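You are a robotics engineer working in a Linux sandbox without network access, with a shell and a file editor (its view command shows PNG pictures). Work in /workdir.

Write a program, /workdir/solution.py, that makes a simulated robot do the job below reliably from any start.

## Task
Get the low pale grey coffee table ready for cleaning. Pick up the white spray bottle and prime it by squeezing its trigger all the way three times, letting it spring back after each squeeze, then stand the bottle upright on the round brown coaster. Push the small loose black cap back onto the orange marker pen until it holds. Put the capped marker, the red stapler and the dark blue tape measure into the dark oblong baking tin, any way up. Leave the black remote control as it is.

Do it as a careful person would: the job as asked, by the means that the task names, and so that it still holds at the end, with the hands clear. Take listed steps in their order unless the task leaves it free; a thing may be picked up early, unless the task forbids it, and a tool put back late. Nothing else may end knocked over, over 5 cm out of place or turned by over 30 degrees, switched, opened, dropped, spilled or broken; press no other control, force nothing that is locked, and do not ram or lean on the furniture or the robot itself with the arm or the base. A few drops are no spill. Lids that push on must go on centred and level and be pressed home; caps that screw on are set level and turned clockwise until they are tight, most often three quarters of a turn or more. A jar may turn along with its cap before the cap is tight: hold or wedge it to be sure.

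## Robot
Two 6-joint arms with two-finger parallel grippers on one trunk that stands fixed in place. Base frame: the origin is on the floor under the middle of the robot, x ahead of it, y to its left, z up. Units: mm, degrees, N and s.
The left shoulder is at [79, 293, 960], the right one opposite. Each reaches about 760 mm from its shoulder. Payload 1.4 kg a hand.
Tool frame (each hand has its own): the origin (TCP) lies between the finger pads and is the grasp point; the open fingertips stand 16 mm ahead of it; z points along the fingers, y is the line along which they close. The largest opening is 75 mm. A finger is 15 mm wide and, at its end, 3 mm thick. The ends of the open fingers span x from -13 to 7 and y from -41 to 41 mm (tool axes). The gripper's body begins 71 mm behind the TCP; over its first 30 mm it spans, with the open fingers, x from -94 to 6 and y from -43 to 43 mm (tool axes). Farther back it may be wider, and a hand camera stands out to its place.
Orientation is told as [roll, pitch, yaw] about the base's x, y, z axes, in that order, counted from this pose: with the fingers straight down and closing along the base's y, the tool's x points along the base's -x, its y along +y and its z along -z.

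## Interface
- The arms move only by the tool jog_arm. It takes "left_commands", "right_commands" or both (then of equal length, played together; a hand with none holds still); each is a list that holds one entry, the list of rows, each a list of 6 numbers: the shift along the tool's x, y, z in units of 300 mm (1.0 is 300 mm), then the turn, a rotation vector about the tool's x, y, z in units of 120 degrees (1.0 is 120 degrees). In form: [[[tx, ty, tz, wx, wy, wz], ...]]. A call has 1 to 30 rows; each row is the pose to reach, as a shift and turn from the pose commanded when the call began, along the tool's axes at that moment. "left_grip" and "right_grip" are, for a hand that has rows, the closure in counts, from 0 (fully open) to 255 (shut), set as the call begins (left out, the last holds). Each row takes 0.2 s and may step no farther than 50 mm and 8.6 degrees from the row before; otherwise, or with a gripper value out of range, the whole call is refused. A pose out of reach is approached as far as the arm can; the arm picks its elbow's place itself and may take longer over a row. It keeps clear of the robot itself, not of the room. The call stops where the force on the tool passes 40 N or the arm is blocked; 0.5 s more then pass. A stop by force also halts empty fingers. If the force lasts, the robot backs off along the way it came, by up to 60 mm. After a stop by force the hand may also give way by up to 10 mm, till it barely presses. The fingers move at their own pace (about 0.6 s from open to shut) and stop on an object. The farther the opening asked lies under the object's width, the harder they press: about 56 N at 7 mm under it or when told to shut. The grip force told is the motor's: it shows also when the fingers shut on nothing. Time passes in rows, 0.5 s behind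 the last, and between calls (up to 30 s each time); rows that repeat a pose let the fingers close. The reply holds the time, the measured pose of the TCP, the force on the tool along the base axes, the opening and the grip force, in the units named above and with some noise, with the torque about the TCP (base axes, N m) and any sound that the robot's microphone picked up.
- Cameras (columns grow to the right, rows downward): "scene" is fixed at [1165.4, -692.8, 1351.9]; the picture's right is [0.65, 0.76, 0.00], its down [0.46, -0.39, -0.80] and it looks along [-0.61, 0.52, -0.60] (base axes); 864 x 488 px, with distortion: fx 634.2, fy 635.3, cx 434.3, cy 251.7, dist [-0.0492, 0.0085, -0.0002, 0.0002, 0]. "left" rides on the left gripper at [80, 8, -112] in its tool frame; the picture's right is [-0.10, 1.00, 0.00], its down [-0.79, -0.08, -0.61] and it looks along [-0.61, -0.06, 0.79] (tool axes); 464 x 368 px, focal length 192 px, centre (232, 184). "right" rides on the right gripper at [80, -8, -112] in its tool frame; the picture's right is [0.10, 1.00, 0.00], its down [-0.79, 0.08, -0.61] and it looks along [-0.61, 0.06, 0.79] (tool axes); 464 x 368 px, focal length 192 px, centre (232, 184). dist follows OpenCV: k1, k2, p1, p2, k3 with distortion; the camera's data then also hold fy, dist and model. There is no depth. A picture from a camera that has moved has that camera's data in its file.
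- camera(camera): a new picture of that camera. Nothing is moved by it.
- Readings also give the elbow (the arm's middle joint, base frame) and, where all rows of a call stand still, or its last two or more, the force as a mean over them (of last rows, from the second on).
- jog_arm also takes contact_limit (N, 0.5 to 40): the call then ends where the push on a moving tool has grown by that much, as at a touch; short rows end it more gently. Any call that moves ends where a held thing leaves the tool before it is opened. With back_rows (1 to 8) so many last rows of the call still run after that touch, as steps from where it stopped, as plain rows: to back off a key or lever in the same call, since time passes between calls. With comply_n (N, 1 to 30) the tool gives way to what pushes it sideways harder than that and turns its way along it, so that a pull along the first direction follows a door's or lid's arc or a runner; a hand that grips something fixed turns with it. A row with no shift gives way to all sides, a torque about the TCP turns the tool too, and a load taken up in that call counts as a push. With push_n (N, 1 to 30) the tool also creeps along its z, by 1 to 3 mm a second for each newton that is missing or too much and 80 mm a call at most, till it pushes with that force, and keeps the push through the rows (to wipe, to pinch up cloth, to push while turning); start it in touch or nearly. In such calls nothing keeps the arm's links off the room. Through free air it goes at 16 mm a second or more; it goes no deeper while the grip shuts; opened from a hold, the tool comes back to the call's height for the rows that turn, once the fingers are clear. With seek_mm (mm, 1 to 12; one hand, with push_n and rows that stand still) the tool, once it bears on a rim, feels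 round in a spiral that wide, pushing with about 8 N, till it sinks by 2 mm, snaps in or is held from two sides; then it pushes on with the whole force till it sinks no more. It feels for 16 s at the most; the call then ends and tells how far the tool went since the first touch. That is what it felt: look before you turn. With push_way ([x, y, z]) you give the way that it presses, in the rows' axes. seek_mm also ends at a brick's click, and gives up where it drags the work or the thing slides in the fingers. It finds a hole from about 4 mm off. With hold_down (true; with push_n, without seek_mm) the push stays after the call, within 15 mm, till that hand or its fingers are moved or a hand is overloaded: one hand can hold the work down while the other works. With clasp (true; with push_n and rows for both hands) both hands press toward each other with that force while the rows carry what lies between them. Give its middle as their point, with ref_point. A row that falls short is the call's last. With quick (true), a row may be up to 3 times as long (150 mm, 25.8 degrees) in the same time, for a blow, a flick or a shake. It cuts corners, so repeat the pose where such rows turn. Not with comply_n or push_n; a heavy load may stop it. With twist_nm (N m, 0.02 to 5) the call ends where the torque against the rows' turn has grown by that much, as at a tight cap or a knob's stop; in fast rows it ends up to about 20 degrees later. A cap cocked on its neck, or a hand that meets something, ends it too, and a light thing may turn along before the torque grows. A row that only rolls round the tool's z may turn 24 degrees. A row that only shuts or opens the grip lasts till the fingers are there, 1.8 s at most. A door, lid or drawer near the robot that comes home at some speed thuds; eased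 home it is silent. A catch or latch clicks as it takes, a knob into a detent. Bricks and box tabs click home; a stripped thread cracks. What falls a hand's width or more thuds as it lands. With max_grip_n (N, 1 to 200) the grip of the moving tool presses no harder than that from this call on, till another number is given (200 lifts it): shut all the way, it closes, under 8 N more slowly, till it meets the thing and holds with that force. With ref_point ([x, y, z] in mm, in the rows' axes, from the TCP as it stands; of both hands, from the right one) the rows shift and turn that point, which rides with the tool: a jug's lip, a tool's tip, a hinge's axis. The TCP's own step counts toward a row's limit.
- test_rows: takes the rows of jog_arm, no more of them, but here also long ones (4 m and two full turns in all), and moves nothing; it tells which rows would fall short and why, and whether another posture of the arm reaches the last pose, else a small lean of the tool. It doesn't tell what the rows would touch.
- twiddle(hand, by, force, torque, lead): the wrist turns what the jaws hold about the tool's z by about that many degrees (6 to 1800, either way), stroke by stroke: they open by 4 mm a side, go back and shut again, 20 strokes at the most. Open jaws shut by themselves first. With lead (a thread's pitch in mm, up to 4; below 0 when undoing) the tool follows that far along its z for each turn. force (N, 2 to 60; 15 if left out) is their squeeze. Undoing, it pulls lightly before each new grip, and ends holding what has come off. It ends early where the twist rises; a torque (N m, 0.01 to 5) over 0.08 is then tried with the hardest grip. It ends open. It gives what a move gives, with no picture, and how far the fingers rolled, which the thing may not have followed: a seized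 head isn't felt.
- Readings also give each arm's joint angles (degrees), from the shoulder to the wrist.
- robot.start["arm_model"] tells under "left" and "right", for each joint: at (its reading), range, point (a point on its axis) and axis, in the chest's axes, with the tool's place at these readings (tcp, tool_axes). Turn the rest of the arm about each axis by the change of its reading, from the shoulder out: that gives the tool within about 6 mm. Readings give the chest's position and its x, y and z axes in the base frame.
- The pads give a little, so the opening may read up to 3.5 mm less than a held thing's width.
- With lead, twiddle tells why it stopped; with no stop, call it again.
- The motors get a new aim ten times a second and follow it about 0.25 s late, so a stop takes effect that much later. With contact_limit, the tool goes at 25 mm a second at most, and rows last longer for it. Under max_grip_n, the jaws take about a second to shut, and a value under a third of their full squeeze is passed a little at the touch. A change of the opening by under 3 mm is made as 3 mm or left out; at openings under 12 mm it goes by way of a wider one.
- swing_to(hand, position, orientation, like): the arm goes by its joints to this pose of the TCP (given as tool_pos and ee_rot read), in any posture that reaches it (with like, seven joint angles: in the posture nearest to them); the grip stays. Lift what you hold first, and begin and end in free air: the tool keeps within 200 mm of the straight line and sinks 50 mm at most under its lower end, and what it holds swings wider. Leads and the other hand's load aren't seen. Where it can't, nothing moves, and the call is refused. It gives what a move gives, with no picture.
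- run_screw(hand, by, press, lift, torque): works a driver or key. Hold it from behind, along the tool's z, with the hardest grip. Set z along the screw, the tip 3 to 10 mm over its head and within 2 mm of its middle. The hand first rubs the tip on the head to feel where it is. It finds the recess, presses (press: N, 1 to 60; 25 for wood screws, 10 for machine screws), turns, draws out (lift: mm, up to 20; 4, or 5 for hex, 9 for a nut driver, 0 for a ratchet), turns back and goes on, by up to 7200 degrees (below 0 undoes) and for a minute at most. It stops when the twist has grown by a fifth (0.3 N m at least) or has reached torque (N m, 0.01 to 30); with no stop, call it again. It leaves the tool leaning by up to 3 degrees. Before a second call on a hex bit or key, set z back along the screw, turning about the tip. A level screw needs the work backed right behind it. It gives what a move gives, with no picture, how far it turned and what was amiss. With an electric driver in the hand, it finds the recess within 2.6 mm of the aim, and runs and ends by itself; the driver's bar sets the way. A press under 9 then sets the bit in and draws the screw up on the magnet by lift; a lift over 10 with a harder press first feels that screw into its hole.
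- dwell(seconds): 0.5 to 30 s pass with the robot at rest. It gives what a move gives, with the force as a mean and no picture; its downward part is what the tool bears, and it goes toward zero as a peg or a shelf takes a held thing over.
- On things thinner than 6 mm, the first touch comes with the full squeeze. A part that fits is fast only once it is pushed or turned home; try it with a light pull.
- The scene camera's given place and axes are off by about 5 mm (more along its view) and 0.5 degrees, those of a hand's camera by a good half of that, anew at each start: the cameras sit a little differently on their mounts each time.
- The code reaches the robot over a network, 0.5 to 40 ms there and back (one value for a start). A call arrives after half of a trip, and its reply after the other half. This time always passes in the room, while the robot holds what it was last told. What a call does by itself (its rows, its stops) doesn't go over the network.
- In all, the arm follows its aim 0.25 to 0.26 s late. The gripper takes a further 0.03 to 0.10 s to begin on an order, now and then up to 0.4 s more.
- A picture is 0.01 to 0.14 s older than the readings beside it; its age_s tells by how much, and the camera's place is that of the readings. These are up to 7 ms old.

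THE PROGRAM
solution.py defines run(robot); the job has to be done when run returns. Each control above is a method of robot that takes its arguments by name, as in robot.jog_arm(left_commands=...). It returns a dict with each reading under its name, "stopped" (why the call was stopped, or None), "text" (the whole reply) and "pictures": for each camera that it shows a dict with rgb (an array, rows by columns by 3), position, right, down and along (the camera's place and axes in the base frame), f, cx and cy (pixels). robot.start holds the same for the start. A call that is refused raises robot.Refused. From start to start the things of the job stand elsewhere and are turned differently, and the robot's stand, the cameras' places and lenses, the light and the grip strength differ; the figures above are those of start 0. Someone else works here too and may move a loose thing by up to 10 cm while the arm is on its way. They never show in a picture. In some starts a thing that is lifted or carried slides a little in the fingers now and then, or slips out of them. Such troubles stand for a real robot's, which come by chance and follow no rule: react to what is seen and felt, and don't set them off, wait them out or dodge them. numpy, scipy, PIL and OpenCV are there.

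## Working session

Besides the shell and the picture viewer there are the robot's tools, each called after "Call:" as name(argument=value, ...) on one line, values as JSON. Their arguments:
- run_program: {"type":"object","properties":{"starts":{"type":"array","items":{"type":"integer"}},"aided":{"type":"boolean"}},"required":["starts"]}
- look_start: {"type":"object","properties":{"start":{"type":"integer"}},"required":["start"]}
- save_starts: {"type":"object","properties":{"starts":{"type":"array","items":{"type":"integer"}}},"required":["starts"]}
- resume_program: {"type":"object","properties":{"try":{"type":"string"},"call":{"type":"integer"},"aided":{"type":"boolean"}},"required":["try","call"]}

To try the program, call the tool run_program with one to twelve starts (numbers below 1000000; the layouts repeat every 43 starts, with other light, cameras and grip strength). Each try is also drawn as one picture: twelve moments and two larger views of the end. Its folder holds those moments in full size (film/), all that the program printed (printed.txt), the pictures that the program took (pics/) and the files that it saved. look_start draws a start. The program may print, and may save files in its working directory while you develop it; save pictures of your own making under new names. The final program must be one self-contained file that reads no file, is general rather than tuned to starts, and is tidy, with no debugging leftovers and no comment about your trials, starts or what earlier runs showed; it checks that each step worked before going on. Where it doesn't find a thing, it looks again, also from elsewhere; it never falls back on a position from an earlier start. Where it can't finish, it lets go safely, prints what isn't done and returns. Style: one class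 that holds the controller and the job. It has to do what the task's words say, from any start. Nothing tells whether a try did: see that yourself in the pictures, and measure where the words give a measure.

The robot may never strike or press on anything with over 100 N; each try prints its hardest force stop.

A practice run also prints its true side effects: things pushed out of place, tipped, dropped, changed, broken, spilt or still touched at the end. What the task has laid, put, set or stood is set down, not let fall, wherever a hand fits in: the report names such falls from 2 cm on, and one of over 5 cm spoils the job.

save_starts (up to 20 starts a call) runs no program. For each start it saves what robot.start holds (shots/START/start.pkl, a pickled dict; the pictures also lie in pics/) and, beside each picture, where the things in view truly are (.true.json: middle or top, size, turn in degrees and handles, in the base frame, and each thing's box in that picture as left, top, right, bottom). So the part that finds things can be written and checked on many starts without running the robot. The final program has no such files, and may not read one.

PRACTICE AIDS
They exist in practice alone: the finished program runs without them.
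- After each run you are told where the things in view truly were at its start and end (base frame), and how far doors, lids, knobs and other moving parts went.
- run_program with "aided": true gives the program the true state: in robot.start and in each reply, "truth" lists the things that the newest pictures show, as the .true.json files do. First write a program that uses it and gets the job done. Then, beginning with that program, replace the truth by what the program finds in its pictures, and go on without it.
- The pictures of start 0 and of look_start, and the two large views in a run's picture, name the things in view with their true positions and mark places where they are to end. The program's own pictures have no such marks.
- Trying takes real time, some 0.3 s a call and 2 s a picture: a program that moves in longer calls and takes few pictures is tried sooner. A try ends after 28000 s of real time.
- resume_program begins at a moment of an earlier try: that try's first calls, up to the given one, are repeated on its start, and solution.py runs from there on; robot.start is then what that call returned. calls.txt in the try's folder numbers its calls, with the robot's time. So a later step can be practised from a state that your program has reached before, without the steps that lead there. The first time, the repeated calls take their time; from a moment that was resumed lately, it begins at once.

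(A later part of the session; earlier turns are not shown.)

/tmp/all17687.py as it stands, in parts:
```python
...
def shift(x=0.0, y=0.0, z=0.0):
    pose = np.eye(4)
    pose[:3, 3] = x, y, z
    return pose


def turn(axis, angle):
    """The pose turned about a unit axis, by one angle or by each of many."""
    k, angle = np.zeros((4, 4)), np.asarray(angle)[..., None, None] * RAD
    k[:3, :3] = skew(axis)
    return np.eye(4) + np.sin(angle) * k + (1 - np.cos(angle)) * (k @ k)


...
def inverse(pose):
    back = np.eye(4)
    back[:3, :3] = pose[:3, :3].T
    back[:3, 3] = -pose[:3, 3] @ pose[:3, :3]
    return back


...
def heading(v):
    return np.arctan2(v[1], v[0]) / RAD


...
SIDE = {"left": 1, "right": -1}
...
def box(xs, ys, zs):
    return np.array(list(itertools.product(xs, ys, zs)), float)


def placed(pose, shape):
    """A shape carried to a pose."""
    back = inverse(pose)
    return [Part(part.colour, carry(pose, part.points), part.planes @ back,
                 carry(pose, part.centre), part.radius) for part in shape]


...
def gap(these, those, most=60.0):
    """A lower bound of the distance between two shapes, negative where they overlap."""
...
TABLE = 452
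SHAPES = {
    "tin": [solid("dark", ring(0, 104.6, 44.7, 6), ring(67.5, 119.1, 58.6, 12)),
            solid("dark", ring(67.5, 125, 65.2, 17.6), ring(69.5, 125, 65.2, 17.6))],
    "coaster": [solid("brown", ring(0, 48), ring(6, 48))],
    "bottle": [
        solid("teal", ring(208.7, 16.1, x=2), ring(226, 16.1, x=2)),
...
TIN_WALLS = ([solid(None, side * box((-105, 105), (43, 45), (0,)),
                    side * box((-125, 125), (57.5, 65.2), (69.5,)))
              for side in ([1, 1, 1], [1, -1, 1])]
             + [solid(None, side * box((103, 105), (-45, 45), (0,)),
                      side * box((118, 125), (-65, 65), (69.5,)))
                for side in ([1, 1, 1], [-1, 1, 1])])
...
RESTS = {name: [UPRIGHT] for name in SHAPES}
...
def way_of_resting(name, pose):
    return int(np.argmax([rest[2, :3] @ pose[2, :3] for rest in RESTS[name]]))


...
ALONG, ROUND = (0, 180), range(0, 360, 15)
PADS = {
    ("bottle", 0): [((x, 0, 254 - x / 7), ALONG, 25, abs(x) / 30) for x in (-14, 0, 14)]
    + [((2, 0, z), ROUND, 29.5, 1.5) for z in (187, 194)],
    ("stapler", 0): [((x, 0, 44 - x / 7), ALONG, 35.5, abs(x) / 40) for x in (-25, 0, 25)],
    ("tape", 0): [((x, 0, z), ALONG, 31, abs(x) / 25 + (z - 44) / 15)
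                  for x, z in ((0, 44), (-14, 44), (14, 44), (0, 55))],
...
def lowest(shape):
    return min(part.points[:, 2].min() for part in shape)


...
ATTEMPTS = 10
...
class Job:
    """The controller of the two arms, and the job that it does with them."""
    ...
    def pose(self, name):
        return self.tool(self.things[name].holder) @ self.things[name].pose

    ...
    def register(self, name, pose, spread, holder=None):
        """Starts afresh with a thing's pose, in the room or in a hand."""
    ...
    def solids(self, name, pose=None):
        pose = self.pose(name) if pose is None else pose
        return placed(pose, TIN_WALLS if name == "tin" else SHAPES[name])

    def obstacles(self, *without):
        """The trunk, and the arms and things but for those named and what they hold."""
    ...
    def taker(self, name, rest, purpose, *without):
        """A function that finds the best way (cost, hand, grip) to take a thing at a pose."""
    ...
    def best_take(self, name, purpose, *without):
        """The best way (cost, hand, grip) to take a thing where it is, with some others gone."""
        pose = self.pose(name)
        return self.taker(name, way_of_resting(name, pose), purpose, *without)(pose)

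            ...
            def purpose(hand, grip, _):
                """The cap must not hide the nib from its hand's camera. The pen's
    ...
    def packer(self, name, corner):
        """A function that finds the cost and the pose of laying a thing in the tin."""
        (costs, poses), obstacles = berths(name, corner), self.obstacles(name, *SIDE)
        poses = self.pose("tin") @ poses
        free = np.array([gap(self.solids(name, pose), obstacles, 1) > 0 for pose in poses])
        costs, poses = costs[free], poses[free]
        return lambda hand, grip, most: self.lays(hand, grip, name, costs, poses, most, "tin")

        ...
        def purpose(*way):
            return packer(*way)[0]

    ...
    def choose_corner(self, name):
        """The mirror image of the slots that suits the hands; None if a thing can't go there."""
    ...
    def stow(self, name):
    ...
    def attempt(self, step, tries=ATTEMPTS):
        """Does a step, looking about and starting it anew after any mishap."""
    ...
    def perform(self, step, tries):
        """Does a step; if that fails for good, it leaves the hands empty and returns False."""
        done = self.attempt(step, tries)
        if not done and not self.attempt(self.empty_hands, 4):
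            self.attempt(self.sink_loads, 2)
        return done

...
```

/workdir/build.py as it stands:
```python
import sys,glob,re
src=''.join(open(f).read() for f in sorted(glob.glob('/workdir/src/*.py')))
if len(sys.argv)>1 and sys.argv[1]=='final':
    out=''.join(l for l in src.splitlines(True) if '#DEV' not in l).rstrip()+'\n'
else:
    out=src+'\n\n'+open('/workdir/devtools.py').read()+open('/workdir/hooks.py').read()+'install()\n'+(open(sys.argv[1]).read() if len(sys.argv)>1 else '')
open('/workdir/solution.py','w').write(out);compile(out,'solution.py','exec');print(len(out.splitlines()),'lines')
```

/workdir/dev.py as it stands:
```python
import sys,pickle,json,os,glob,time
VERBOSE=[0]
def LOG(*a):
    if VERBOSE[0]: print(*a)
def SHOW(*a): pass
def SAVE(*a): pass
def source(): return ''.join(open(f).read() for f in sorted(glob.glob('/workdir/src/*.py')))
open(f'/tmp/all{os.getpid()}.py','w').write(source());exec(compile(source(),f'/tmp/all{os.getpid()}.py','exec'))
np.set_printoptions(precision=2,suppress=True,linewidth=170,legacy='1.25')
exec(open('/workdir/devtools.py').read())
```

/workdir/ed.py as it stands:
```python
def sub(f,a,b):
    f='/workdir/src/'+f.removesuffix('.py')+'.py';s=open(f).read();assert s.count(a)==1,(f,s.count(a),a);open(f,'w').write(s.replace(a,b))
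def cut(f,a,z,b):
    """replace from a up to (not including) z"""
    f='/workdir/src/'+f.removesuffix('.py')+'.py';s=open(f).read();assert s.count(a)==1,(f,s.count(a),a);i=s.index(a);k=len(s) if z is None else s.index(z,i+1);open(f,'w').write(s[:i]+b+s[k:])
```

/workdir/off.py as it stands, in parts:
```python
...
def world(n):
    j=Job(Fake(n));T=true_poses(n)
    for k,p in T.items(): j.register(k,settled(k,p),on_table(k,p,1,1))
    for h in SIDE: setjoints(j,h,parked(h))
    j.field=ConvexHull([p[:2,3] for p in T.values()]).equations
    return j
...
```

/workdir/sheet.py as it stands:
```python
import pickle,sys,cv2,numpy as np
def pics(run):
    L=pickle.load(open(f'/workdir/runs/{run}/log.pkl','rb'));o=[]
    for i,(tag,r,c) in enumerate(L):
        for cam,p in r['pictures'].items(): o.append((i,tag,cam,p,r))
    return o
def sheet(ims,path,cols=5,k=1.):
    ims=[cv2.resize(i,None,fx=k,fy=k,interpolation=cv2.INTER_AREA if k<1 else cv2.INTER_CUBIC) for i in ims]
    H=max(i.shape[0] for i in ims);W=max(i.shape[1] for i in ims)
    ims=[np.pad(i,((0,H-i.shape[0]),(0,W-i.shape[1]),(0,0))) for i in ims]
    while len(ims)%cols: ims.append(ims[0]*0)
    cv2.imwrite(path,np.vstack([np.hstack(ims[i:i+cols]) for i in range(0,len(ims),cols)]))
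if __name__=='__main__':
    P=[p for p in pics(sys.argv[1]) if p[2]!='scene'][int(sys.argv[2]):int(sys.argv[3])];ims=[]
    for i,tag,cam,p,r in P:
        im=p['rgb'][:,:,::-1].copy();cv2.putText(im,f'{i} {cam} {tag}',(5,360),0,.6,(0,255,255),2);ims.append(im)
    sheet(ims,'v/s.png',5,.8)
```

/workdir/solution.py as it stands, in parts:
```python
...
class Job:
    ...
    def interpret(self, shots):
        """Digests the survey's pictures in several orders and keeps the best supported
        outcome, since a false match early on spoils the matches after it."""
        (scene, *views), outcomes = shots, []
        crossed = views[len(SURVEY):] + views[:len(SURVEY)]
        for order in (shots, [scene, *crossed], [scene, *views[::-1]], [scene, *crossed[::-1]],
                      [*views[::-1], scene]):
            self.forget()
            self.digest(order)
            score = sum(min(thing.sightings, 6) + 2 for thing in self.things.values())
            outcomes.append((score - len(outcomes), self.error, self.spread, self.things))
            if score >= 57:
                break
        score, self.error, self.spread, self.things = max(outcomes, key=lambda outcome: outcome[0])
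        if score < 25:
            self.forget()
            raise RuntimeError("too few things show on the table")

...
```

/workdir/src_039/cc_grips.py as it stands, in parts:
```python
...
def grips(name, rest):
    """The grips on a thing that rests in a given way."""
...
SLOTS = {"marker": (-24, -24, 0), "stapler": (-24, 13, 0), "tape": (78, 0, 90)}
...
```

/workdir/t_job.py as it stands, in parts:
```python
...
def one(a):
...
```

```bash
cd /workdir; cat > t_flat.py <<'E'
import t_job
from t_job import *
def pre(j,r):
    which=WHICH
    j.register('bottle',shift(*j.pose('coaster')[:2,3],TABLE+6),np.zeros((6,6)))
    j.register('marker',j.pose('pen'),np.zeros((6,6)));del j.things['pen'],j.things['cap']
    j.prime_bottle=lambda:0;j.stand_bottle=lambda *a:0
    for name in which:
        here=j.pose(name)[:2,3]
        for _ in range(500):
            w=r.random()*.8;p=shift(*((1-w)*here+w*j.pose('tin')[:2,3]+r.normal(0,20,2)))@turn(Z,r.uniform(0,360))@RESTS[name][r.integers(1,3)]
            if gap(j.solids(name,p),j.obstacles(name,*SIDE)+placed(j.pose('tin'),SHAPES['tin']))>3: break
        j.register(name,p,np.zeros((6,6)))
    lay=j.lay
    def lay2(hand,target,base=None):
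        n=j.arms[hand].held
        if base=='tin': j.info.append(f"{n[:3]}:z{lowest(placed(target,SHAPES[n])):.0f}/{max(q.points[:,2].max() for q in placed(target,SHAPES[n])):.0f}")
        lay(hand,target,base)
    j.lay=lay2;j.info=INFO;INFO.clear()
    att=j.perform;j.perform=lambda s,t:att(s,2)
INFO=[]
def one2(a): return one(a)+' '+' '.join(INFO)
if __name__=='__main__':
    os.chdir('/tmp');WHICH=sys.argv[1].split(',');t_job.PRE=pre;seed=int(sys.argv[2]);ns=list(map(int,sys.argv[3:])) or range(30)
    with multiprocessing.Pool(2) as p:
        for s in p.imap(one2,[(n,seed) for n in ns]): print(s[:330],flush=True)
E
OMP_NUM_THREADS=1 timeout 400 python t_flat.py tape 1 26 1 2 4
```

```text
26 298s marR staR tapR tapL tapR tapL tapL tapL tapL tapL tapL tapL tapL tapL Not done: put the tape measure in the tin ['no good way to hold the tape@<lambda>>stow>fetch>ready']  mar:z2/16 sta:z2/61
 1  47s marR marL staR tapL tapR tapR tapR tapR tapR tapR tapR tapR tapR tapR tapR Not done: put the tape measure in the tin ['no good way to hold the tape@<lambda>>stow>fetch>ready']  mar:z2/16 sta:z2/68
 2  39s marL staL tapL tapL tapL tapL tapL tapL tapL tapL tapL tapL tapL tapL Not done: put the tape measure in the tin ['no good way to hold the tape@<lambda>>stow>fetch>ready']  mar:z2/16 sta:z2/61
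 4 290s marR marL staR tapL tapL tapL tapR tapR tapR tapR tapR tapR tapR tapR tapR Not done: put the tape measure in the tin ['no good way to hold the tape@<lambda>>stow>fetch>ready']  mar:z2/16 sta:z2/68
```

```bash
cd /workdir; python - <<'E'
from ed import sub,cut
cut('cc_grips','@functools.cache\ndef berths','    return tuple(map(np.array','''@functools.cache
def berths(name, rest, corner):
    """The costs and poses of a thing in the tin's axes: in its slot, for one mirror
    image of the slots, or with none, anywhere in it, and the deeper the better."""
    x, y, yaw = SLOTS[name]
    if corner:
        places = [(abs(nudge) / 20, x * corner[0], (y + nudge) * corner[1], 2)
                  for nudge in (0, 7, -7)]
        yaws, tilts = (yaw, yaw + 180), itertools.product((0, 10, -10, 20, -20), (0, 7, -7))
    else:
        places = [(abs(abs(place[0]) - abs(x)) / 30 + place[2] / 8, *place)
                  for place in box(range(-84, 85, 12), (-20, -10, 0, 10, 20), (2, 17, 28, 39))]
        dips = (0, 25, -25, 45, -45, 65, -65, 90, -90) if name == "tape" else (0,)
        yaws, tilts = (0, 90, 180, 270), [(20, 0), (-20, 0), *((0, dip) for dip in dips)]
    found = []
    for yaw, (lean, dip) in itertools.product(yaws, tilts):
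        pose = turn(Z, yaw) @ turn(X, lean) @ turn(Y, dip) @ RESTS[name][rest]
        points = np.vstack([part.points for part in placed(pose, SHAPES[name])])
        low, high = points.min(axis=0), points.max(axis=0)
        pose = shift(*-(low + high)[:2] / 2, -low[2]) @ pose
        found += [(cost + abs(lean) / 15 + abs(dip) / (7 if corner else 60), shift(*place) @ pose)
                  for cost, *place in places if place[2] + (high - low)[2] / 2 < 62]
    found = [(cost, pose) for cost, pose in found
             if gap(placed(pose, SHAPES[name]), TIN_WALLS, 1) > 0]
''')
sub('j_tin','''        (costs, poses), obstacles = berths(name, corner), self.obstacles(name, *SIDE)
        poses = self.pose("tin") @ poses
''','''        costs, poses = berths(name, self.rest(name), corner)
        poses, obstacles = self.pose("tin") @ poses, self.obstacles(name, *SIDE)
''')
sub('j_tin','''        packer = self.packer(name, corner)
        ways = [(grip.cost + purpose(hand, grip, 0), hand, grip)
                for hand in SIDE for grip in grips(name, 0) if grip.opening == grip.width + 28]
''','''        packer, rest = self.packer(name, corner), self.rest(name)
        ways = [(grip.cost + purpose(hand, grip, 0), hand, grip) for hand in SIDE
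                for grip in grips(name, rest) if grip.opening == min(grip.width + 28, 75)]
''')
sub('j_tin','self.taker(name, 0, purpose)','self.taker(name, rest, purpose)')
sub('j_tin','''            corner = self.choose_corner(name)
''','''            in_vain = f"no good way to hold the {name}" in self.troubles
            corner = None if in_vain else self.choose_corner(name)
''')
sub('g_handling','''        holder, here = self.things[name].holder, self.pose(name)
        rest = self.arms[holder].rest if holder else way_of_resting(name, here)
''','''        here, rest = self.pose(name), self.rest(name)
''')
sub('g_handling','''    def reach(self, hand, poses):''','''    def rest(self, name):
        """The way a thing rests on the table, or did when it was taken."""
        if name not in self.things:
            return 0
        holder = self.things[name].holder
        return self.arms[holder].rest if holder else way_of_resting(name, self.pose(name))

    def reach(self, hand, poses):''')
sub('g_handling','''        pose = self.pose(name)
        return self.taker(name, way_of_resting(name, pose), purpose, *without)(pose)
''','''        return self.taker(name, self.rest(name), purpose, *without)(self.pose(name))
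''')
E
grep -n "best_take(" src/* | grep -v "def "; grep -n "\.rest\b" src/*; sed -n '/^def berths/,/return tuple/p' src/cc_grips.py | tail -5
timeout 200 python - <<'E'
from off import *
for n in SLOTS:
  for r in range(len(RESTS[n])):
    for c in ((1,1),None):
        t=time.time();b=berths(n,r,c);print(n,r,c,len(b) and len(b[0]),round(time.time()-t,1))
E
```

```text
src/g_handling.py:260:                cost, hand, grip = self.best_take(name, any_grip, other)
src/g_handling.py:261:                cost, *choice = self.best_take(other, any_grip) if cost < np.inf else (cost,)
src/g_handling.py:273:            cost, hand, grip = self.best_take(name, lambda *way: relayer(*way)[0])
src/g_handling.py:275:                cost, hand, grip = self.best_take(name, any_grip)
src/g_handling.py:292:                cost, *choice = self.best_take(name, purpose)
src/h_bottle.py:34:        cost, hand, grip = self.best_take("bottle", lambda *way: self.raising(*way)[0])
src/i_cap.py:28:            return min(self.best_take(name, by(name, hand))[0], 15 if name == "cap" else 10)
src/g_handling.py:10:        return self.arms[holder].rest if holder else way_of_resting(name, self.pose(name))
src/g_handling.py:83:        return self.taker(name, self.rest(name), purpose, *without)(self.pose(name))
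src/g_handling.py:101:        here, rest = self.pose(name), self.rest(name)
src/g_handling.py:193:        arm.rest = way_of_resting(name, self.pose(name))
src/g_handling.py:249:        spots = self.spots(arm.held, arm.rest, kept_free)
src/h_bottle.py:45:        self.arms[hand].rest = 0
src/i_cap.py:257:            if self.arms[other].rest:
src/j_tin.py:5:        costs, poses = berths(name, self.rest(name), corner)
src/j_tin.py:16:        packer, rest = self.packer(name, corner), self.rest(name)
        found += [(cost + abs(lean) / 15 + abs(dip) / (7 if corner else 60), shift(*place) @ pose)
                  for cost, *place in places if place[2] + (high - low)[2] / 2 < 62]
    found = [(cost, pose) for cost, pose in found
             if gap(placed(pose, SHAPES[name]), TIN_WALLS, 1) > 0]
    return tuple(map(np.array, zip(*found)))
marker 0 (1, 1) 90 0.0
marker 0 None 780 0.6
stapler 0 (1, 1) 84 0.0
stapler 0 None 430 0.6
stapler 1 (1, 1) 59 0.0
stapler 1 None 454 0.6
stapler 2 (1, 1) 59 0.0
stapler 2 None 454 0.6
tape 0 (1, 1) 90 0.0
tape 0 None 4794 0.6
tape 1 (1, 1) 0 0.0
tape 1 None 4694 0.9
tape 2 (1, 1) 0 0.0
tape 2 None 4694 0.9
```

```bash
cd /workdir; python - <<'E'
from ed import sub,cut
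sub('cc_grips','''    return tuple(map(np.array, zip(*found)))
''','''    return (np.array([cost for cost, _ in found]),
            np.reshape([pose for _, pose in found], (-1, 4, 4)))
''')
sub('j_tin','''        free = np.array([gap(self.solids(name, pose), obstacles, 1) > 0 for pose in poses])
''','''        free = [i for i, pose in enumerate(poses) if gap(self.solids(name, pose), obstacles, 1) > 0]
''')
E
OMP_NUM_THREADS=1 timeout 500 python t_flat.py tape 1 26 1 2 4 5 6
```

```text
26  11s marR staR tapR    mar:z2/16 sta:z2/61 tap:z17/95
 1  17s marR marL staR tapL    mar:z2/16 sta:z2/68 tap:z2/80
 2   9s marL staL tapL    mar:z2/16 sta:z2/61 tap:z28/85
 4  16s marR marL staR tapL    mar:z2/16 sta:z2/68 tap:z2/80
 5  22s marR staR Not done: put the tape measure in the tin ['no way to get hold of the tape@fetch>ready>relay>clear_beside']  mar:z2/16 sta:z2/61
 6  17s marL staR staL tapL    mar:z2/16 sta:z2/61 tap:z28/85
```

```bash
cd /workdir; OMP_NUM_THREADS=1 timeout 560 python t_flat.py tape 2 | cut -c1-200
```

```text
 0  13s marR staR tapL    mar:z2/16 sta:z2/61 tap:z2/80
 1  19s marR marL staR tapL    mar:z2/16 sta:z2/78 tap:z17/89
 2  10s marL staL tapL    mar:z2/16 sta:z2/61 tap:z28/85
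 3  40s marL marR staL staR Not done: put the tape measure in the tin ['no way to get hold of the tape@fetch>ready>relay>clear_beside']  mar:z2/32 sta:z2/65
 4  24s marR staR Not done: put the tape measure in the tin ['no way to get hold of the tape@fetch>ready>relay>clear_beside']  mar:z2/32 sta:z2/68
 5  10s marR staR tapL    mar:z2/16 sta:z2/61 tap:z2/80
 6  19s marL staR staL tapL    mar:z2/16 sta:z2/61 tap:z17/95
 7  14s marR staR tapL tapL    mar:z2/32 sta:z2/65 tap:z2/80
 8  10s marL staR tapL    mar:z2/16 sta:z2/68 tap:z17/89
 9  32s marL staR staL Not done: put the tape measure in the tin ['no way to get hold of the tape@fetch>ready>relay>clear_beside']  mar:z2/16 sta:z2/61
10   9s marR staR tapL    mar:z2/16 sta:z2/61 tap:z2/80
11   9s marR staR tapL    mar:z2/16 sta:z2/61 tap:z28/85
12   9s marR staR tapL    mar:z2/32 sta:z2/70 tap:z17/89
13   9s marR staL tapR    mar:z2/16 sta:z2/68 tap:z28/85
14  25s marR staR Not done: put the tape measure in the tin ['no way to get hold of the tape@fetch>ready>relay>clear_beside']  mar:z2/16 sta:z2/61
15  10s marL staR tapL    mar:z2/32 sta:z2/68 tap:z17/89
16   9s marR staR tapL    mar:z2/32 sta:z2/65 tap:z17/95
17  23s marR staR Not done: put the tape measure in the tin ['no way to get hold of the tape@fetch>ready>relay>clear_beside']  mar:z2/16 sta:z2/61
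18  19s marL staR staL tapL    mar:z2/32 sta:z2/65 tap:z17/89
19  10s marR staR tapL    mar:z2/32 sta:z2/68 tap:z28/85
20  24s marR staR Not done: put the tape measure in the tin ['no way to get hold of the tape@fetch>ready>relay>clear_beside']  mar:z2/16 sta:z2/61
21  10s marL staR tapL    mar:z2/16 sta:z2/68 tap:z28/85
22  16s marR staR tapL tapL    mar:z2/16 sta:z2/65 tap:z2/80
23  20s marR marL staR tapL    mar:z2/16 sta:z2/68 tap:z2/80
24  10s marR staR tapR    mar:z2/32 sta:z2/61 tap:z17/95
25   9s marR staR tapL    mar:z2/16 sta:z2/61 tap:z17/89
26  16s marR staR tapR tapR    mar:z2/16 sta:z2/61 tap:z2/80
27  10s marL staR tapL    mar:z2/32 sta:z2/68 tap:z17/89
28  10s marR staR tapR    mar:z2/16 sta:z2/61 tap:z28/85
29  33s marL staR staL Not done: put the tape measure in the tin ['no way to get hold of the tape@fetch>ready>relay>clear_beside']  mar:z2/16 sta:z2/61
```

```bash
cd /workdir; grep -h -A12 '"tape measure"' shots/0/pics/*scene*.true.json | tr -d ' \n' | cut -c1-300; echo; grep -l "tape slipped" runs/*/printed.txt; grep -l "stapler slipped" runs/*/printed.txt; cat > /tmp/why.py <<'E'
import sys;sys.path.insert(0,'/workdir')
import t_flat,t_job
from t_flat import *
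t_flat.WHICH=['tape']
for n in (3,4,9,14,17,20,29):
    j=world(n);r=np.random.default_rng(200+n)
    j.error[j.slot['trunk']]=r.normal(0,[.3,.4,1.5,7,7,3])+[0,-1.2,0,0,0,-5]
    for h in SIDE: j.error[j.slot[h,'offset']]=r.normal(0,[1.8,.7,1,2.3,1.6,2.8])
    pre(j,r);p=j.pose('tape');G_=grips('tape',j.rest('tape'))
    re=[np.isfinite(j.reach(h,p@np.array([g.entry for g in G_]))).sum() for h in SIDE]
    print(n,p[:2,3].round(),round(heading(p[:2,2])),'reachable',re,'gap tin',round(gap(j.solids('tape'),placed(j.pose('tin'),SHAPES['tin']))),'others',round(gap(j.solids('tape'),j.obstacles('tape','tin',*SIDE))),j.best_take('tape',any_grip,'stapler','marker')[0],j.best_take('tape',any_grip,'stapler','marker','tin')[0])
E
timeout 200 python /tmp/why.py
```

```text
{"time_s":0.0,"things":[{"name":"spraybottle","centre":[669.0,140.0,587.0],"size":[111.0,58.0,270.0],"yaw":-7.0,"tilt":0,"foot_top_z":[452.0,722.0],"box":[571,207,633,348]},{"name":"spraybottletrigger","centre":[632.0,145.0,677.0],"handles":[[625.0,146.0,672.0]],"moves":"turns","axis":[-0.13,-0.99,0

runs/028_start14/printed.txt
runs/040_start69/printed.txt
runs/021_start0/printed.txt
runs/026_start3/printed.txt
runs/030_start0/printed.txt
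runs/030_start17/printed.txt
runs/038_start54/printed.txt
runs/038_start60/printed.txt
3 [ 470. -187.] 176 reachable [0, 108] gap tin 7 others 60 inf 0.0
4 [389. 272.] -61 reachable [69, 0] gap tin 11 others 60 inf 0.0
9 [373. 313.] -82 reachable [56, 0] gap tin 24 others 60 inf 0.0
14 [363.  68.] -91 reachable [49, 39] gap tin 12 others 60 inf 0.010092193563783667
17 [413.  71.] 84 reachable [59, 0] gap tin 9 others 60 inf 0.0017334344799878388
20 [393. -84.] 93 reachable [16, 60] gap tin 21 others 60 inf 0.0033574383552076193
29 [368. 331.] -68 reachable [64, 0] gap tin 28 others 60 inf 0.0
```

```bash
cd /workdir; python - <<'E'
from ed import sub,cut
sub('cc_grips','''    PADS["tape", _rest] = [((0, 33.6 * _side, height), ALONG, 66.5, 0) for height in (20, 28)]
''','''    PADS["tape", _rest] = [((0, 33.6 * _side, height), ALONG, 66.5, 0) for height in (20, 28)]
    PADS["tape", _rest] += [((-1.2, 33.6 * _side, 24), (90, 270), 69.5, 5)]
''')
sub('cc_grips','''        dips = (0, 25, -25, 45, -45, 65, -65, 90, -90) if name == "tape" else (0,)
        yaws, tilts = (0, 90, 180, 270), [(20, 0), (-20, 0), *((0, dip) for dip in dips)]
''','''        angles = (20, -20, 45, -45, 65, -65, 90, -90) if name == "tape" and rest else (20, -20)
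        yaws = 0, 90, 180, 270
        tilts = [(0, 0), *((lean, 0) for lean in angles), *((0, dip) for dip in angles)]
''')
sub('cc_grips','''        found += [(cost + abs(lean) / 15 + abs(dip) / (7 if corner else 60), shift(*place) @ pose)
                  for cost, *place in places if place[2] + (high - low)[2] / 2 < 62]
''','''        askew = abs(lean) / 15 + abs(dip) / 7 if corner else abs(lean + dip) / 60
        found += [(cost + askew, shift(*place) @ pose)
                  for cost, *place in places if place[2] + (high - low)[2] / 2 < 62]
''')
E
timeout 100 python -c "
from off import *
print([(sum(g.width==w for g in grips('tape',r))) for r in (1,2) for w in (66.5,69.5)])"
OMP_NUM_THREADS=1 timeout 560 python t_flat.py tape 2 3 4 9 14 17 20 29 0 2 6| cut -c1-200; OMP_NUM_THREADS=1 timeout 400 python t_flat.py stapler 2 0 1 2 3 4 5 6 7 8 9 10 11| cut -c1-200
```

```text
[168, 45, 168, 45]
 3  29s marL marR staL staR tapR    mar:z2/32 sta:z2/65 tap:z17/90
 4  14s marR staR tapL    mar:z2/32 sta:z2/68 tap:z17/90
 9  18s marL staR staL tapL    mar:z2/16 sta:z2/61 tap:z28/79
14  19s marR staR tapL tapL    mar:z2/16 sta:z2/61 tap:z2/80
17   9s marR staR tapL    mar:z2/16 sta:z2/61 tap:z17/90
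20   9s marR staR tapR    mar:z2/16 sta:z2/61 tap:z2/70
29  20s marL staR staL tapL    mar:z2/16 sta:z2/61 tap:z2/70
 0  11s marR staR tapL    mar:z2/16 sta:z2/61 tap:z2/80
 2  10s marL staL tapL    mar:z2/16 sta:z2/61 tap:z28/81
 6  18s marL staR staL tapL    mar:z2/16 sta:z2/61 tap:z17/95
 0  14s marR tapL Not done: put the stapler in the tin ['no way to get hold of the stapler@fetch>ready>relay>clear_beside']  mar:z2/16 tap:z2/73
 1  10s marR staR staL tapL    mar:z2/31 sta:z2/60 tap:z2/69
 2  13s marL tapL Not done: put the stapler in the tin ['no way to get hold of the stapler@fetch>ready>relay>clear_beside']  mar:z2/16 tap:z2/69
 3  17s marL marR tapR Not done: put the stapler in the tin ['no way to get hold of the stapler@fetch>ready>relay>clear_beside']  mar:z2/32 tap:z2/73
 4   5s marR staL tapL    mar:z2/32 sta:z2/39 tap:z2/69
 5  13s marR tapL Not done: put the stapler in the tin ['no way to get hold of the stapler@fetch>ready>relay>clear_beside']  mar:z2/16 tap:z2/69
 6   7s marL staR staL tapL    mar:z2/16 sta:z2/60 tap:z2/69
 7   7s marR staR staL tapL    mar:z2/32 sta:z2/60 tap:z2/69
 8   5s marL staR tapL    mar:z2/16 sta:z2/67 tap:z2/69
 9  12s marL tapL Not done: put the stapler in the tin ['no way to get hold of the stapler@fetch>ready>relay>clear_beside']  mar:z2/16 tap:z2/69
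10  10s marR staR staL tapL    mar:z2/16 sta:z2/54 tap:z2/69
11   6s marR staR tapL    mar:z2/16 sta:z2/60 tap:z2/69
```

```bash
cd /workdir; sed -e "s/'tape'/'stapler'/g; s/(3,4,9,14,17,20,29)/(0,2,3,5,9)/; s/any_grip,'stapler','marker'/any_grip,'tape','marker'/g; s/p\[:2,2\]/p[:2,0]/; s/p\[:2,3\].round()/carry(p,[57,0,22])[:2].round()/" /tmp/why.py > /tmp/why2.py; timeout 200 python /tmp/why2.py; for r in 021_start0 026_start3 030_start0 030_start17 038_start54 038_start60 028_start14; do echo $r; grep -E "slipped|take (stapler|tape)|lay (stapler|tape)" runs/$r/log.txt | cut -c1-150 | tail -7; done
```

```text
0 [ 313. -333.] 164 reachable [0, 0] gap tin 60 others 60 inf inf
2 [ 326. -113.] -160 reachable [0, 0] gap tin 60 others 60 inf inf
3 [710. 212.] -17 reachable [0, 0] gap tin 60 others 60 inf inf
5 [ 237. -210.] 168 reachable [0, 0] gap tin 60 others 12 inf inf
9 [ 260. -234.] -172 reachable [0, 0] gap tin 60 others 60 inf inf
021_start0
 904.5 take stapler right off [-0.15  0.46 -0.07  1.42  0.97 -0.69] grip [  0. 160.   0.   0.   0.  44.]
 910.4 TROUBLE the stapler slipped from the fingers [('<lambda>', 1794), ('stow', 1745), ('lay', 1429), ('move', 1089), ('drive', 1002), ('send', 983)
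 935.8 take stapler right off [ 0.25  0.4   0.13  3.66 -0.85  0.1 ] grip [  0. 160.   0.   0.   0.  44.]
 941.5 TROUBLE the stapler slipped from the fingers [('<lambda>', 1794), ('stow', 1745), ('lay', 1429), ('move', 1089), ('drive', 1002), ('send', 983)
026_start3
 539.7 take stapler left off [ 0.05 -0.01 -0.02  0.75  0.16  0.38] grip [-142.    0.    0.   25.   -4.   48.]
 561.4 TROUBLE the stapler slipped from the fingers [('<lambda>', 2050), ('stow', 1988), ('fetch', 1652), ('ready', 1623), ('lay', 1595), ('glide', 11
 591.0 take stapler left off [ 0.17  0.11  0.15 -0.7  -1.42  1.1 ] grip [  0. 127. 127.  57.  -2.  22.]
 612.9 take tape right off [ 0.1  -0.1  -0.02 -1.02 -2.83  0.79] grip [  0. 160.   0.   0.   0.  55.]
 632.1 lay tape right off [ 0.06  0.2   0.17 -4.71  0.23 -1.26]
030_start0
 280.3 take stapler right off [-0.02 -0.4  -0.06  0.05  0.37  0.71] grip [  0. 160.   0.   0.   0.  44.]
 283.7 TROUBLE the stapler slipped from the fingers [('<lambda>', 2247), ('stow', 2170), ('fetch', 1730), ('take', 1623), ('glide', 1161), ('line', 11
 300.6 take stapler right off [-0.01  0.05  0.15  0.11  0.3   0.53] grip [  0. 160.   0.   0.   0.  44.]
 317.5 TROUBLE the stapler slipped from the fingers [('<lambda>', 2247), ('stow', 2174), ('lay', 1643), ('glide', 1161), ('line', 1155), ('drive', 114
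 414.8 take tape left off [ 0.16 -0.25  0.04 -0.06 -0.97  0.88] grip [-177.    0.   31.  -14.    0.   44.]
 445.3 lay tape left off [-0.34 -0.15  0.15 -2.35  4.54 -1.5 ]
030_start17
 396.4 take stapler right off [ 0.04  0.17 -0.09 -0.41 -0.1   0.32] grip [-177.    0.   31.    0.    0.   44.]
 399.7 TROUBLE the stapler slipped from the fingers [('<lambda>', 2247), ('stow', 2170), ('fetch', 1730), ('take', 1623), ('glide', 1161), ('line', 11
 431.7 take stapler right off [ 0.19 -0.16  0.08 -1.42 -0.1   0.9 ] grip [-174.    0.   47.    0.    0.   44.]
 445.2 lay stapler right off [ 0.28 -0.17 -0.02 -2.28  1.63  0.42]
 466.9 take tape left off [-0.12  0.31  0.01  2.3   1.19  0.39] grip [-170.    0.   60.    0.    0.   55.]
 483.5 lay tape left off [ 0.75  0.75 -0.92 -2.78  3.42 -3.81]
038_start54
 398.7 take stapler right off [ 0.05 -0.14  0.01 -0.59 -0.05 -0.58] grip [  -0. -170.   -0.    0.    0.   44.]
 402.1 TROUBLE the stapler slipped from the fingers [('<lambda>', 2383), ('stow', 2307), ('fetch', 1837), ('take', 1719), ('glide', 1203), ('line', 11
 420.6 take stapler right off [-0.08  0.15 -0.07 -1.54  0.34  0.13] grip [  -0. -170.   -0.    0.    0.   44.]
 433.6 lay stapler right off [ 0.7   0.85  0.2   1.38  1.54 -7.89]
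 454.6 take tape left off [ 0.07 -0.03  0.1  -0.8   0.2   0.42] grip [  0. 180.   0.   0.   0.  44.]
 468.1 lay tape left off [ 0.26  0.71 -0.23 -1.32  2.33 -3.84]
038_start60
 254.2 take stapler right off [ 0.25 -0.14  0.12 -1.34  0.22 -0.3 ] grip [-177.    0.   31.    0.    0.   44.]
 260.6 TROUBLE the stapler slipped from the fingers [('<lambda>', 2383), ('stow', 2311), ('lay', 1736), ('move', 1296), ('drive', 1184), ('send', 1162
 274.1 take stapler right off [-0.01  0.19 -0.25 -0.    0.79 -0.02] grip [-174.    0.   47.    0.    0.   44.]
 287.2 lay stapler right off [ 0.1   0.02 -0.02 -3.25  2.66 -0.32]
 310.1 take tape left off [-0.04 -0.04  0.27  0.6  -0.06  0.31] grip [  0. 141.   0.   0.   0.  44.]
 324.4 lay tape left off [ 0.69  0.07 -0.79 -1.31 -0.24 -0.72]
028_start14
 289.6 take stapler right off [-0.18  0.29  0.18  0.58 -1.17 -0.6 ] grip [-180.    0.    0.    0.    0.   44.]
 304.8 lay stapler right off [ 0.63  0.54 -0.37 -4.46 -0.23 -7.18]
 322.3 take tape right off [ 0.03  0.   -0.11 -1.88 -0.38  1.14] grip [-177.    0.   31.    0.    0.   55.]
 328.3 TROUBLE the tape slipped from the fingers [('<lambda>', 2215), ('stow', 2148), ('lay', 1628), ('move', 1244), ('drive', 1136), ('send', 1115), 
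 354.7 take tape right off [-0.22  0.12  0.02  0.33  1.42  0.25] grip [-174.    0.   47.    0.    0.   55.]
 366.8 lay tape right off [ 0.3  -0.37 -0.34 -4.84 -5.85 -1.07]
```

```bash
cd /workdir; awk '$1+0>560 && $1+0<615' runs/026_start3/log.txt | grep -v " match " | cut -c1-220 | head -30; tail -3 runs/026_start3/printed.txt; timeout 100 python -c "
from off import *
for p in ((57,22,44),(60,23,46),(60,22.5,45)):
  for r,s in ((1,-1),(2,1)):
    PADS['stapler',r]=[((p[0],p[1]*s,20),ALONG,p[2],0)];grips.cache_clear();G=grips('stapler',r)
    print(p,r,[sum(np.sign((RESTS['stapler'][r]@g.pose)[1,1])==k for g in G) for k in (1,-1)])"
```

```text
 561.4 TROUBLE the stapler slipped from the fingers [('<lambda>', 2050), ('stow', 1988), ('fetch', 1652), ('ready', 1623), ('lay', 1595), ('glide', 1118), ('line', 1113), ('drive', 1100), ('send', 1079), ('check_holds', 
 564.0 PIC 202 scene
 566.1 seek scene stapler 0.75 (array([508., 316., 452.]), -112)
 566.1 PIC 203 scene
 566.1 ready stapler 5.79
 572.7 seek left stapler 0.6 (array([501., 386., 470.]), 32)
 572.7 PIC 204 left
 572.7 seek scene stapler 0.79 (array([486., 319., 470.]), -58)
 572.7 PIC 205 scene
 576.2 PIC 206 left
 576.2 TROUBLE the stapler has been moved [('<lambda>', 2050), ('stow', 1988), ('fetch', 1652), ('take', 1559), ('confirm', 1538)]
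 576.2 PIC 207 scene
 576.2 ready stapler inf
 584.4 PIC 208 left
 586.5 glide left 1.9 0.4
 586.5 PIC 209 left
 588.1 glide left 3.5 0.5
 589.2 glide left 1.2 0.2
 591.0 take stapler left off [ 0.17  0.11  0.15 -0.7  -1.42  1.1 ] grip [  0. 127. 127.  57.  -2.  22.]
 592.6 width 47.0 44 50.5
 595.0 glide left 2.7 0.3
 595.0 PIC 210 left
 595.0 truth {'stapler': ([502.0, 318.0, 493.0], -102.0, 91)}
 595.0 TROUBLE no free place for the stapler [('<lambda>', 2050), ('stow', 1988), ('fetch', 1652), ('ready', 1623), ('waypoint', 1506)]
 595.0 PIC 211 scene
 595.0 truth {'stapler': ([502.0, 318.0, 493.0], -102.0, 91)}
 595.0 TROUBLE no free place for the stapler [('<lambda>', 2050), ('stow', 1988), ('fetch', 1652), ('ready', 1623), ('waypoint', 1506)]
 595.0 PIC 212 scene
 595.0 truth {'stapler': ([502.0, 318.0, 493.0], -102.0, 91)}
 595.0 TROUBLE no free place for the stapler [('<lambda>', 2050), ('stow', 1988), ('fetch', 1652), ('ready', 1623), ('waypoint', 1506)]
Mishaps: the pen doesn't show in front of the cap; row 1 steps farther than a row can; nothing moved; the pen has no cap on; the arm met something; the stapler slipped from the fingers; the stapler has been moved; no free place for the stapler
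Not done: cap the pen; put the marker in the tin; put the stapler in the tin
(57, 22, 44) 1 [6, 0]
(57, 22, 44) 2 [6, 0]
(60, 23, 46) 1 [32, 18]
(60, 23, 46) 2 [32, 18]
(60, 22.5, 45) 1 [25, 5]
(60, 22.5, 45) 2 [25, 5]
```

```bash
cd /workdir; python - <<'E'
from ed import sub,cut
sub('cc_grips','[((57, 22 * _side, 20), ALONG, 44, 0)]','[((59, 23 * _side, 20), ALONG, 47.5, 0)]')
E
timeout 100 python -c "
from off import *
for r in (1,2): G=grips('stapler',r);print(r,[sum(np.sign((RESTS['stapler'][r]@g.pose)[1,1])==k for g in G) for k in (1,-1)])"
OMP_NUM_THREADS=1 timeout 500 python t_flat.py stapler 2 | cut -c1-200
```

```text
1 [29, 21]
2 [29, 21]
 0   8s marR staR tapL    mar:z2/16 sta:z2/60 tap:z2/69
 1   7s marR staR tapL    mar:z2/31 sta:z2/60 tap:z2/69
 2  10s marL staR staL tapL    mar:z2/16 sta:z2/60 tap:z2/69
 3  21s marL marR tapR Not done: put the stapler in the tin ['no way to get hold of the stapler@fetch>ready>relay>clear_beside']  mar:z2/32 tap:z2/73
 4   6s marR staL tapL    mar:z2/32 sta:z2/58 tap:z2/69
 5  16s marR tapL Not done: put the stapler in the tin ['no way to get hold of the stapler@fetch>ready>relay>clear_beside']  mar:z2/16 tap:z2/69
 6   6s marL staL tapL    mar:z2/16 sta:z2/58 tap:z2/69
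 7   9s marR staR staL tapL    mar:z2/16 sta:z2/60 tap:z2/69
 8   6s marL staR tapL    mar:z2/16 sta:z2/60 tap:z2/69
 9  10s marL staR staL tapL    mar:z2/16 sta:z2/60 tap:z2/69
10  11s marR staR staR tapL    mar:z2/16 sta:z2/58 tap:z2/69
11   7s marR staR tapL    mar:z2/16 sta:z2/60 tap:z2/69
12   7s marR staR tapL    mar:z2/32 sta:z2/60 tap:z2/69
13   7s marR staL tapR    mar:z2/32 sta:z2/67 tap:z2/69
14   8s marR staR tapR    mar:z2/16 sta:z2/58 tap:z2/69
15  14s marL staR staL tapL    mar:z2/16 sta:z2/60 tap:z2/69
16  25s marR staR staL tapL    mar:z2/32 sta:z2/58 tap:z2/69
17  16s marR tapL Not done: put the stapler in the tin ['no way to get hold of the stapler@fetch>ready>relay>clear_beside']  mar:z2/16 tap:z2/73
18  10s marL staR staL tapL    mar:z2/32 sta:z2/60 tap:z2/73
19   8s marR staR tapL    mar:z2/32 sta:z2/54 tap:z2/69
20  14s marR staR staR tapR    mar:z2/16 sta:z2/60 tap:z2/69
21   7s marR staR tapL    mar:z2/16 sta:z2/60 tap:z2/69
22   7s marR staR tapL    mar:z2/16 sta:z2/60 tap:z2/69
23   9s marR staR tapL    mar:z2/16 sta:z2/58 tap:z2/69
24   9s marR staR tapL    mar:z2/32 sta:z2/60 tap:z2/69
25   7s marR staR tapL    mar:z2/16 sta:z2/60 tap:z2/69
26   8s marR staR tapR    mar:z2/16 sta:z2/58 tap:z2/69
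27  16s marR marL staL tapL    mar:z2/16 sta:z2/60 tap:z2/69
28  12s marR staR staR tapR    mar:z2/16 sta:z2/60 tap:z2/69
29  10s marL staR staL tapL    mar:z2/16 sta:z2/60 tap:z2/69
```

```bash
cd /workdir; grep -n -E "dwell|swing_to" runs/040_start69/calls.txt | head; (OMP_NUM_THREADS=1 timeout 500 python t_job.py 5 0 1 3 4 8 13 | cut -c1-200); sed -n '/^class Job/,/def loosen/p' src/e_belief.py | head -150
```

```text
1:1 0.8 s swing_to
7:7 7.5 s swing_to
76:76 106.3 s dwell
78:78 108.8 s dwell
82:82 114.0 s dwell
84:84 116.4 s dwell
90:90 122.8 s dwell
92:92 126.0 s dwell
397:397 460.2 s dwell
400:400 462.8 s swing_to
 0  24s botL penR capL staR tapL   
 1  33s botL penR capL marL staR tapL   
 3  45s botR penL penR capL staL staR tapR   
 4  26s botL botR penR capL marL staR tapL   
 8  18s botL penR capL staR tapL   
13  28s botR capL penL capR marR staL tapR   
class Job:
    """The controller of the two arms, and the job that it does with them."""

    def __init__(self, robot):
        self.robot = robot
        self.reply = robot.start
        self.slot = {key: slice(6 * i, 6 * i + 6) for i, key in enumerate([*DOUBTS, *SHAPES])}
        self.prior = np.diag(np.r_[np.ravel(list(DOUBTS.values())), np.zeros(6 * len(SHAPES))] ** 2)
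        self.forget()
        self.packed, self.field = {}, None
        self.squeezes, self.tip, self.troubles, self.heard = 0, np.eye(4), [], ""
        self.random = np.random.default_rng(0)
        self.mounts = {}
        for camera, picture in robot.start["pictures"].items():
            carrier = tool_reading(robot.start, camera) if camera in SIDE else np.eye(4)
            self.mounts[camera] = inverse(carrier) @ make_view(camera, picture).given
        self.arms = {hand: SimpleNamespace(
            command=tool_reading(robot.start, hand), adrift=True, way=np.zeros(6),
            sag=np.zeros(6), held=None, width=0, rest=0, mishaps=[], pen_tries=0) for hand in SIDE}

    # Where everything is. One Kalman filter holds the errors of the robot's
    # readings and the places of the things, on the table or in a hand.

    def forget(self):
        self.error, self.spread, self.things = np.zeros(len(self.prior)), self.prior.copy(), {}

    def joints(self, hand):
        return joint_reading(self.reply, hand)

    def opening(self, hand):
        return self.reply[hand + "_width"]

    def trunk(self):
        return CHEST @ from_twist(self.error[self.slot["trunk"]]) @ inverse(CHEST)

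    def bias(self, hand):
        return self.error[self.slot[hand, "offset"]] + self.error[self.slot[hand, "slack"]]

    def links(self, hand, joints=None):
        """Where the links and the tool truly are at given joint readings."""
        joints = self.joints(hand) if joints is None else joints
        return self.trunk() @ np.array(link_poses(hand, joints + self.bias(hand)))

    def tool(self, hand):
        """The true pose of a hand; for anything else, the frame of the room."""
        return self.links(hand)[6] if hand in SIDE else np.eye(4)

    def eye(self, camera):
        twist = self.error[self.slot[camera, "mount"]]
        return self.tool(camera) @ self.mounts[camera] @ from_twist(twist)

    def pose(self, name):
        return self.tool(self.things[name].holder) @ self.things[name].pose

    def rates(self, hand, body):
        """How a body that rides on a hand moves with each unknown."""
        rates = np.zeros((6, len(self.error)))
        if hand in SIDE:
            joints = np.array([lever(link, body)[:, axis]
                               for link, (_, axis) in zip(self.links(hand), LINKS)]).T
            rates[:, self.slot[hand, "offset"]] = rates[:, self.slot[hand, "slack"]] = joints
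            rates[:, self.slot["trunk"]] = lever(CHEST, body)
        return rates

    def note(self, reply):
        """Takes in new readings. The farther an arm went, the less its old slack tells."""
        for hand in SIDE:
            went = abs(joint_reading(reply, hand) - self.joints(hand)).sum()
            keep = np.exp(-went / 80) * (1 - 0.08 * ramp(went, 0.3, 2))
            slot = self.slot[hand, "slack"]
            self.error[slot] *= keep
            self.spread[slot] *= keep
            self.spread[:, slot] *= keep
            self.spread[slot, slot] += (1 - keep**2) * SLACK**2 * np.eye(6)
        self.reply = reply
        self.heard += "".join(line for line in reply["text"].splitlines()
                              if line.startswith("heard"))

    def register(self, name, pose, spread, holder=None):
        """Starts afresh with a thing's pose, in the room or in a hand."""
        slot = self.slot[name]
        self.spread[slot] = self.spread[:, slot] = 0
        self.spread[slot, slot] = spread
        thing = self.things.setdefault(name, SimpleNamespace(handled=False, lead=0))
        thing.pose, thing.holder, thing.handled = pose, holder, thing.handled or holder is not None
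        thing.sightings, thing.lost, thing.sought = 0, False, False

    def correct(self, rates, weight, pull):
        gain = self.spread @ rates.T @ np.linalg.inv(
            np.eye(len(pull)) + weight @ rates @ self.spread @ rates.T)
        self.error += gain @ pull
        self.spread -= gain @ weight @ rates @ self.spread
        self.spread = (self.spread + self.spread.T) / 2
        for name, thing in self.things.items():
            thing.pose = thing.pose @ from_twist(self.error[self.slot[name]])
            self.error[self.slot[name]] = 0

    def clear_view(self, view, name):
        """The pixels where nothing else that is known gets in the way of a thing."""
        back = inverse(self.eye(view.camera))
        covers, neighbours = [(placed(back, TRUNK)[0], 10)], []
        for hand in SIDE:
            parts = arm_shape(back @ self.links(hand), self.opening(hand))
            if hand == view.camera:
                covers += [(part, 0.7) for part in [parts[4], *parts[-6:]]]
            elif name in self.things and self.things[name].holder == hand:
                covers += [(part, 1) for part in parts[-6::3]]
                neighbours += [(part, 4) for part in parts[:-6] + parts[-5:-3] + parts[-2:]]
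            else:
                covers += [(part, 10) for part in parts[:-6]] + [(part, 3) for part in parts[-6:]]
        poses = {other: self.pose(other) for other in self.things if other != name}
        poses.update({other: self.pose("tin") @ pose for other, pose in self.packed.items()})
        for other, pose in poses.items():
            (covers if other == "pen" else neighbours).extend(
                (part, 1.5) for part in placed(back @ pose, SHAPES[other]))
        # What lies behind a thing matters only if the thing has no strong colour.
        faint = main_part(name).colour in ("dark", "brown")
        depth = (back @ self.pose(name))[2, 3] if name in self.things and not faint else np.inf
        covers += [(part, margin) for part, margin in neighbours if part.centre[2] < depth]
        clear = clear_of(view, covers)
        if view.camera in SIDE:
            clear[290:] = False
        return clear

    def match(self, view, name):
        """Fits a known thing to a picture: True if it is there, False if it is
        plainly not, None if the picture doesn't tell."""
        thing, pose, eye = self.things[name], self.pose(name), self.eye(view.camera)
        if name == "tin" and unit(eye[:3, 3] - carry(pose, 69 * Z))[2] < 0.3:
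            return None  # Its mouth is seen edge-on.
        rates = self.rates(thing.holder, pose) - self.rates(view.camera, pose)
        rates[:, self.slot[name]] += np.eye(6)
        rates[:, self.slot[view.camera, "mount"]] -= lever(eye, pose)
        spread, clear = rates @ self.spread @ rates.T, self.clear_view(view, name)
        fits = [fit_shape(view, shapes[name], inverse(eye) @ pose, spread, clear, name)
                for shapes in (SHAPES, EDGES) if name in shapes]
        fit = max(filter(None, fits), key=lambda fit: fit.quality, default=None)
        LOG('match', view.camera, name, fit and (round(fit.quality,2), round(fit.shown,2), round(fit.surprise,1)))  #DEV
        if is_sound(fit, 0.12 if name == "cap" and thing.holder else 0.3):
            self.correct(rates, fit.weight, fit.pull)
            thing.sightings, thing.lost = thing.sightings + 1, False
            return True
        if fit and fit.shown > (0.35 if name == "tin" else 0.6):
            if fit.quality < 0.45 * ramp(fit.shown, 0.15, 0.6) or fit.surprise > 20:
                return False
        return None

    def match_fingers(self, view):
        """Learns from a hand's own fingers how its camera sits."""
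        eye, tool = self.eye(view.camera), self.tool(view.camera)
```

```bash
cd /workdir; cp -r src src_041; cat > /tmp/res69.py <<'E'
def run(robot):
    j=Job(robot)
    print(j.attempt(j.survey), list(j.things))
    for n in ('stapler','pen','cap'): j.things.pop(n,None)
    j.packed['stapler']=inverse(j.pose('tin'))@shift(441,-149,454)@turn(Z,-174)
    j.packed['marker']=shift(24,24,9)@turn(Y,90)
    print(j.perform(lambda:j.stow('tape'),ATTEMPTS))
    j.attempt(j.clear_hands)
    print(j.troubles)
E
python build.py /tmp/res69.py
```

```text
2513 lines
```

Call:
resume_program(try="040_start69", call=397)

```text
start 69: the program crashed; ended at 760 s after 381 calls; force stops 0; side effects: tape measure was dropped, not set down; tape measure was let fall 12 cm into its place; picture: runs/041_start69/film.png
truly, at the start (base frame, mm): spray bottle middle [668.0, -209.0, 587.0], turned 1.0 degrees; spray bottle trigger middle [631.0, -210.0, 677.0], turned to -0.0 degrees (shut 0.0, open 20.0); coaster middle [658.0, -325.0, 455.0], turned 164.0 degrees; marker pen middle [437.0, -338.0, 459.0], turned 107.0 degrees; loaf tin middle [409.0, -138.0, 487.0], turned 5.0 degrees; stapler middle [266.0, -496.0, 468.0], turned 175.0 degrees; tape measure middle [327.0, 41.0, 485.0], turned 115.0 degrees; marker cap middle [320.0, -287.0, 467.0], turned 0.0 degrees; stapler arm middle [265.0, -496.0, 493.0], turned to -0.0 degrees (shut 0.0, open 9.0); coffee table middle [505.0, -37.0, 225.0], turned 0.0 degrees
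truly, at the end (base frame, mm): spray bottle middle [660.0, -321.0, 593.0], turned -2.0 degrees; spray bottle trigger middle [623.0, -320.0, 683.0], turned to -0.0 degrees (shut 0.0, open 20.0); coaster middle [658.0, -325.0, 455.0], turned 164.0 degrees; marker pen middle [443.0, -119.0, 463.0], turned -85.0 degrees; loaf tin middle [409.0, -141.0, 487.0], turned 6.0 degrees; stapler middle [441.0, -149.0, 472.0], turned -174.0 degrees; tape measure middle [395.0, -12.0, 468.0], turned 110.0 degrees
truly, parts that move: spray bottle trigger turns from 0 (shut) to 20 (open) degrees: -0 at the start, -0 to 20 on the way, -0 at the end; stapler arm turns from 0 (shut) to 9 (open) degrees: -0 at the start, -0 to -0 on the way, -0 at the end
False []
Traceback (most recent call last):
  File "solution.py", line 2509, in run
    j.packed['stapler']=inverse(j.pose('tin'))@shift(441,-149,454)@turn(Z,-174)
                                ~~~~~~^^^^^^^
  File "solution.py", line 921, in pose
    return self.tool(self.things[name].holder) @ self.things[name].pose
                     ~~~~~~~~~~~^^^^^^
KeyError: 'tin'
```

```bash
cd /workdir; grep -E "outcome|TROUBLE" runs/041_start69/log.txt | head -8 | cut -c1-150; sed -i 's/if score < 25:/if score < 5:/' solution.py
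```

```text
 472.2 TROUBLE BUG KeyError('scene') [('survey', 1422), ('interpret', 1433), ('digest', 1479), ('seek', 1032), ('sight', 1046), ('eye', 918)]
 472.2 TROUBLE BUG KeyError('scene') [('look_about', 2378), ('look', 1405), ('SHOW', 2477), ('overlay', 2464), ('eye', 918)]
 501.5 TROUBLE BUG KeyError('scene') [('survey', 1422), ('interpret', 1433), ('digest', 1479), ('seek', 1032), ('sight', 1046), ('eye', 918)]
 501.5 TROUBLE BUG KeyError('scene') [('look_about', 2378), ('look', 1405), ('SHOW', 2477), ('overlay', 2464), ('eye', 918)]
 530.9 TROUBLE BUG KeyError('scene') [('survey', 1422), ('interpret', 1433), ('digest', 1479), ('seek', 1032), ('sight', 1046), ('eye', 918)]
 530.9 TROUBLE BUG KeyError('scene') [('look_about', 2378), ('look', 1405), ('SHOW', 2477), ('overlay', 2464), ('eye', 918)]
 560.2 TROUBLE BUG KeyError('scene') [('survey', 1422), ('interpret', 1433), ('digest', 1479), ('seek', 1032), ('sight', 1046), ('eye', 918)]
 560.2 TROUBLE BUG KeyError('scene') [('look_about', 2378), ('look', 1405), ('SHOW', 2477), ('overlay', 2464), ('eye', 918)]
```

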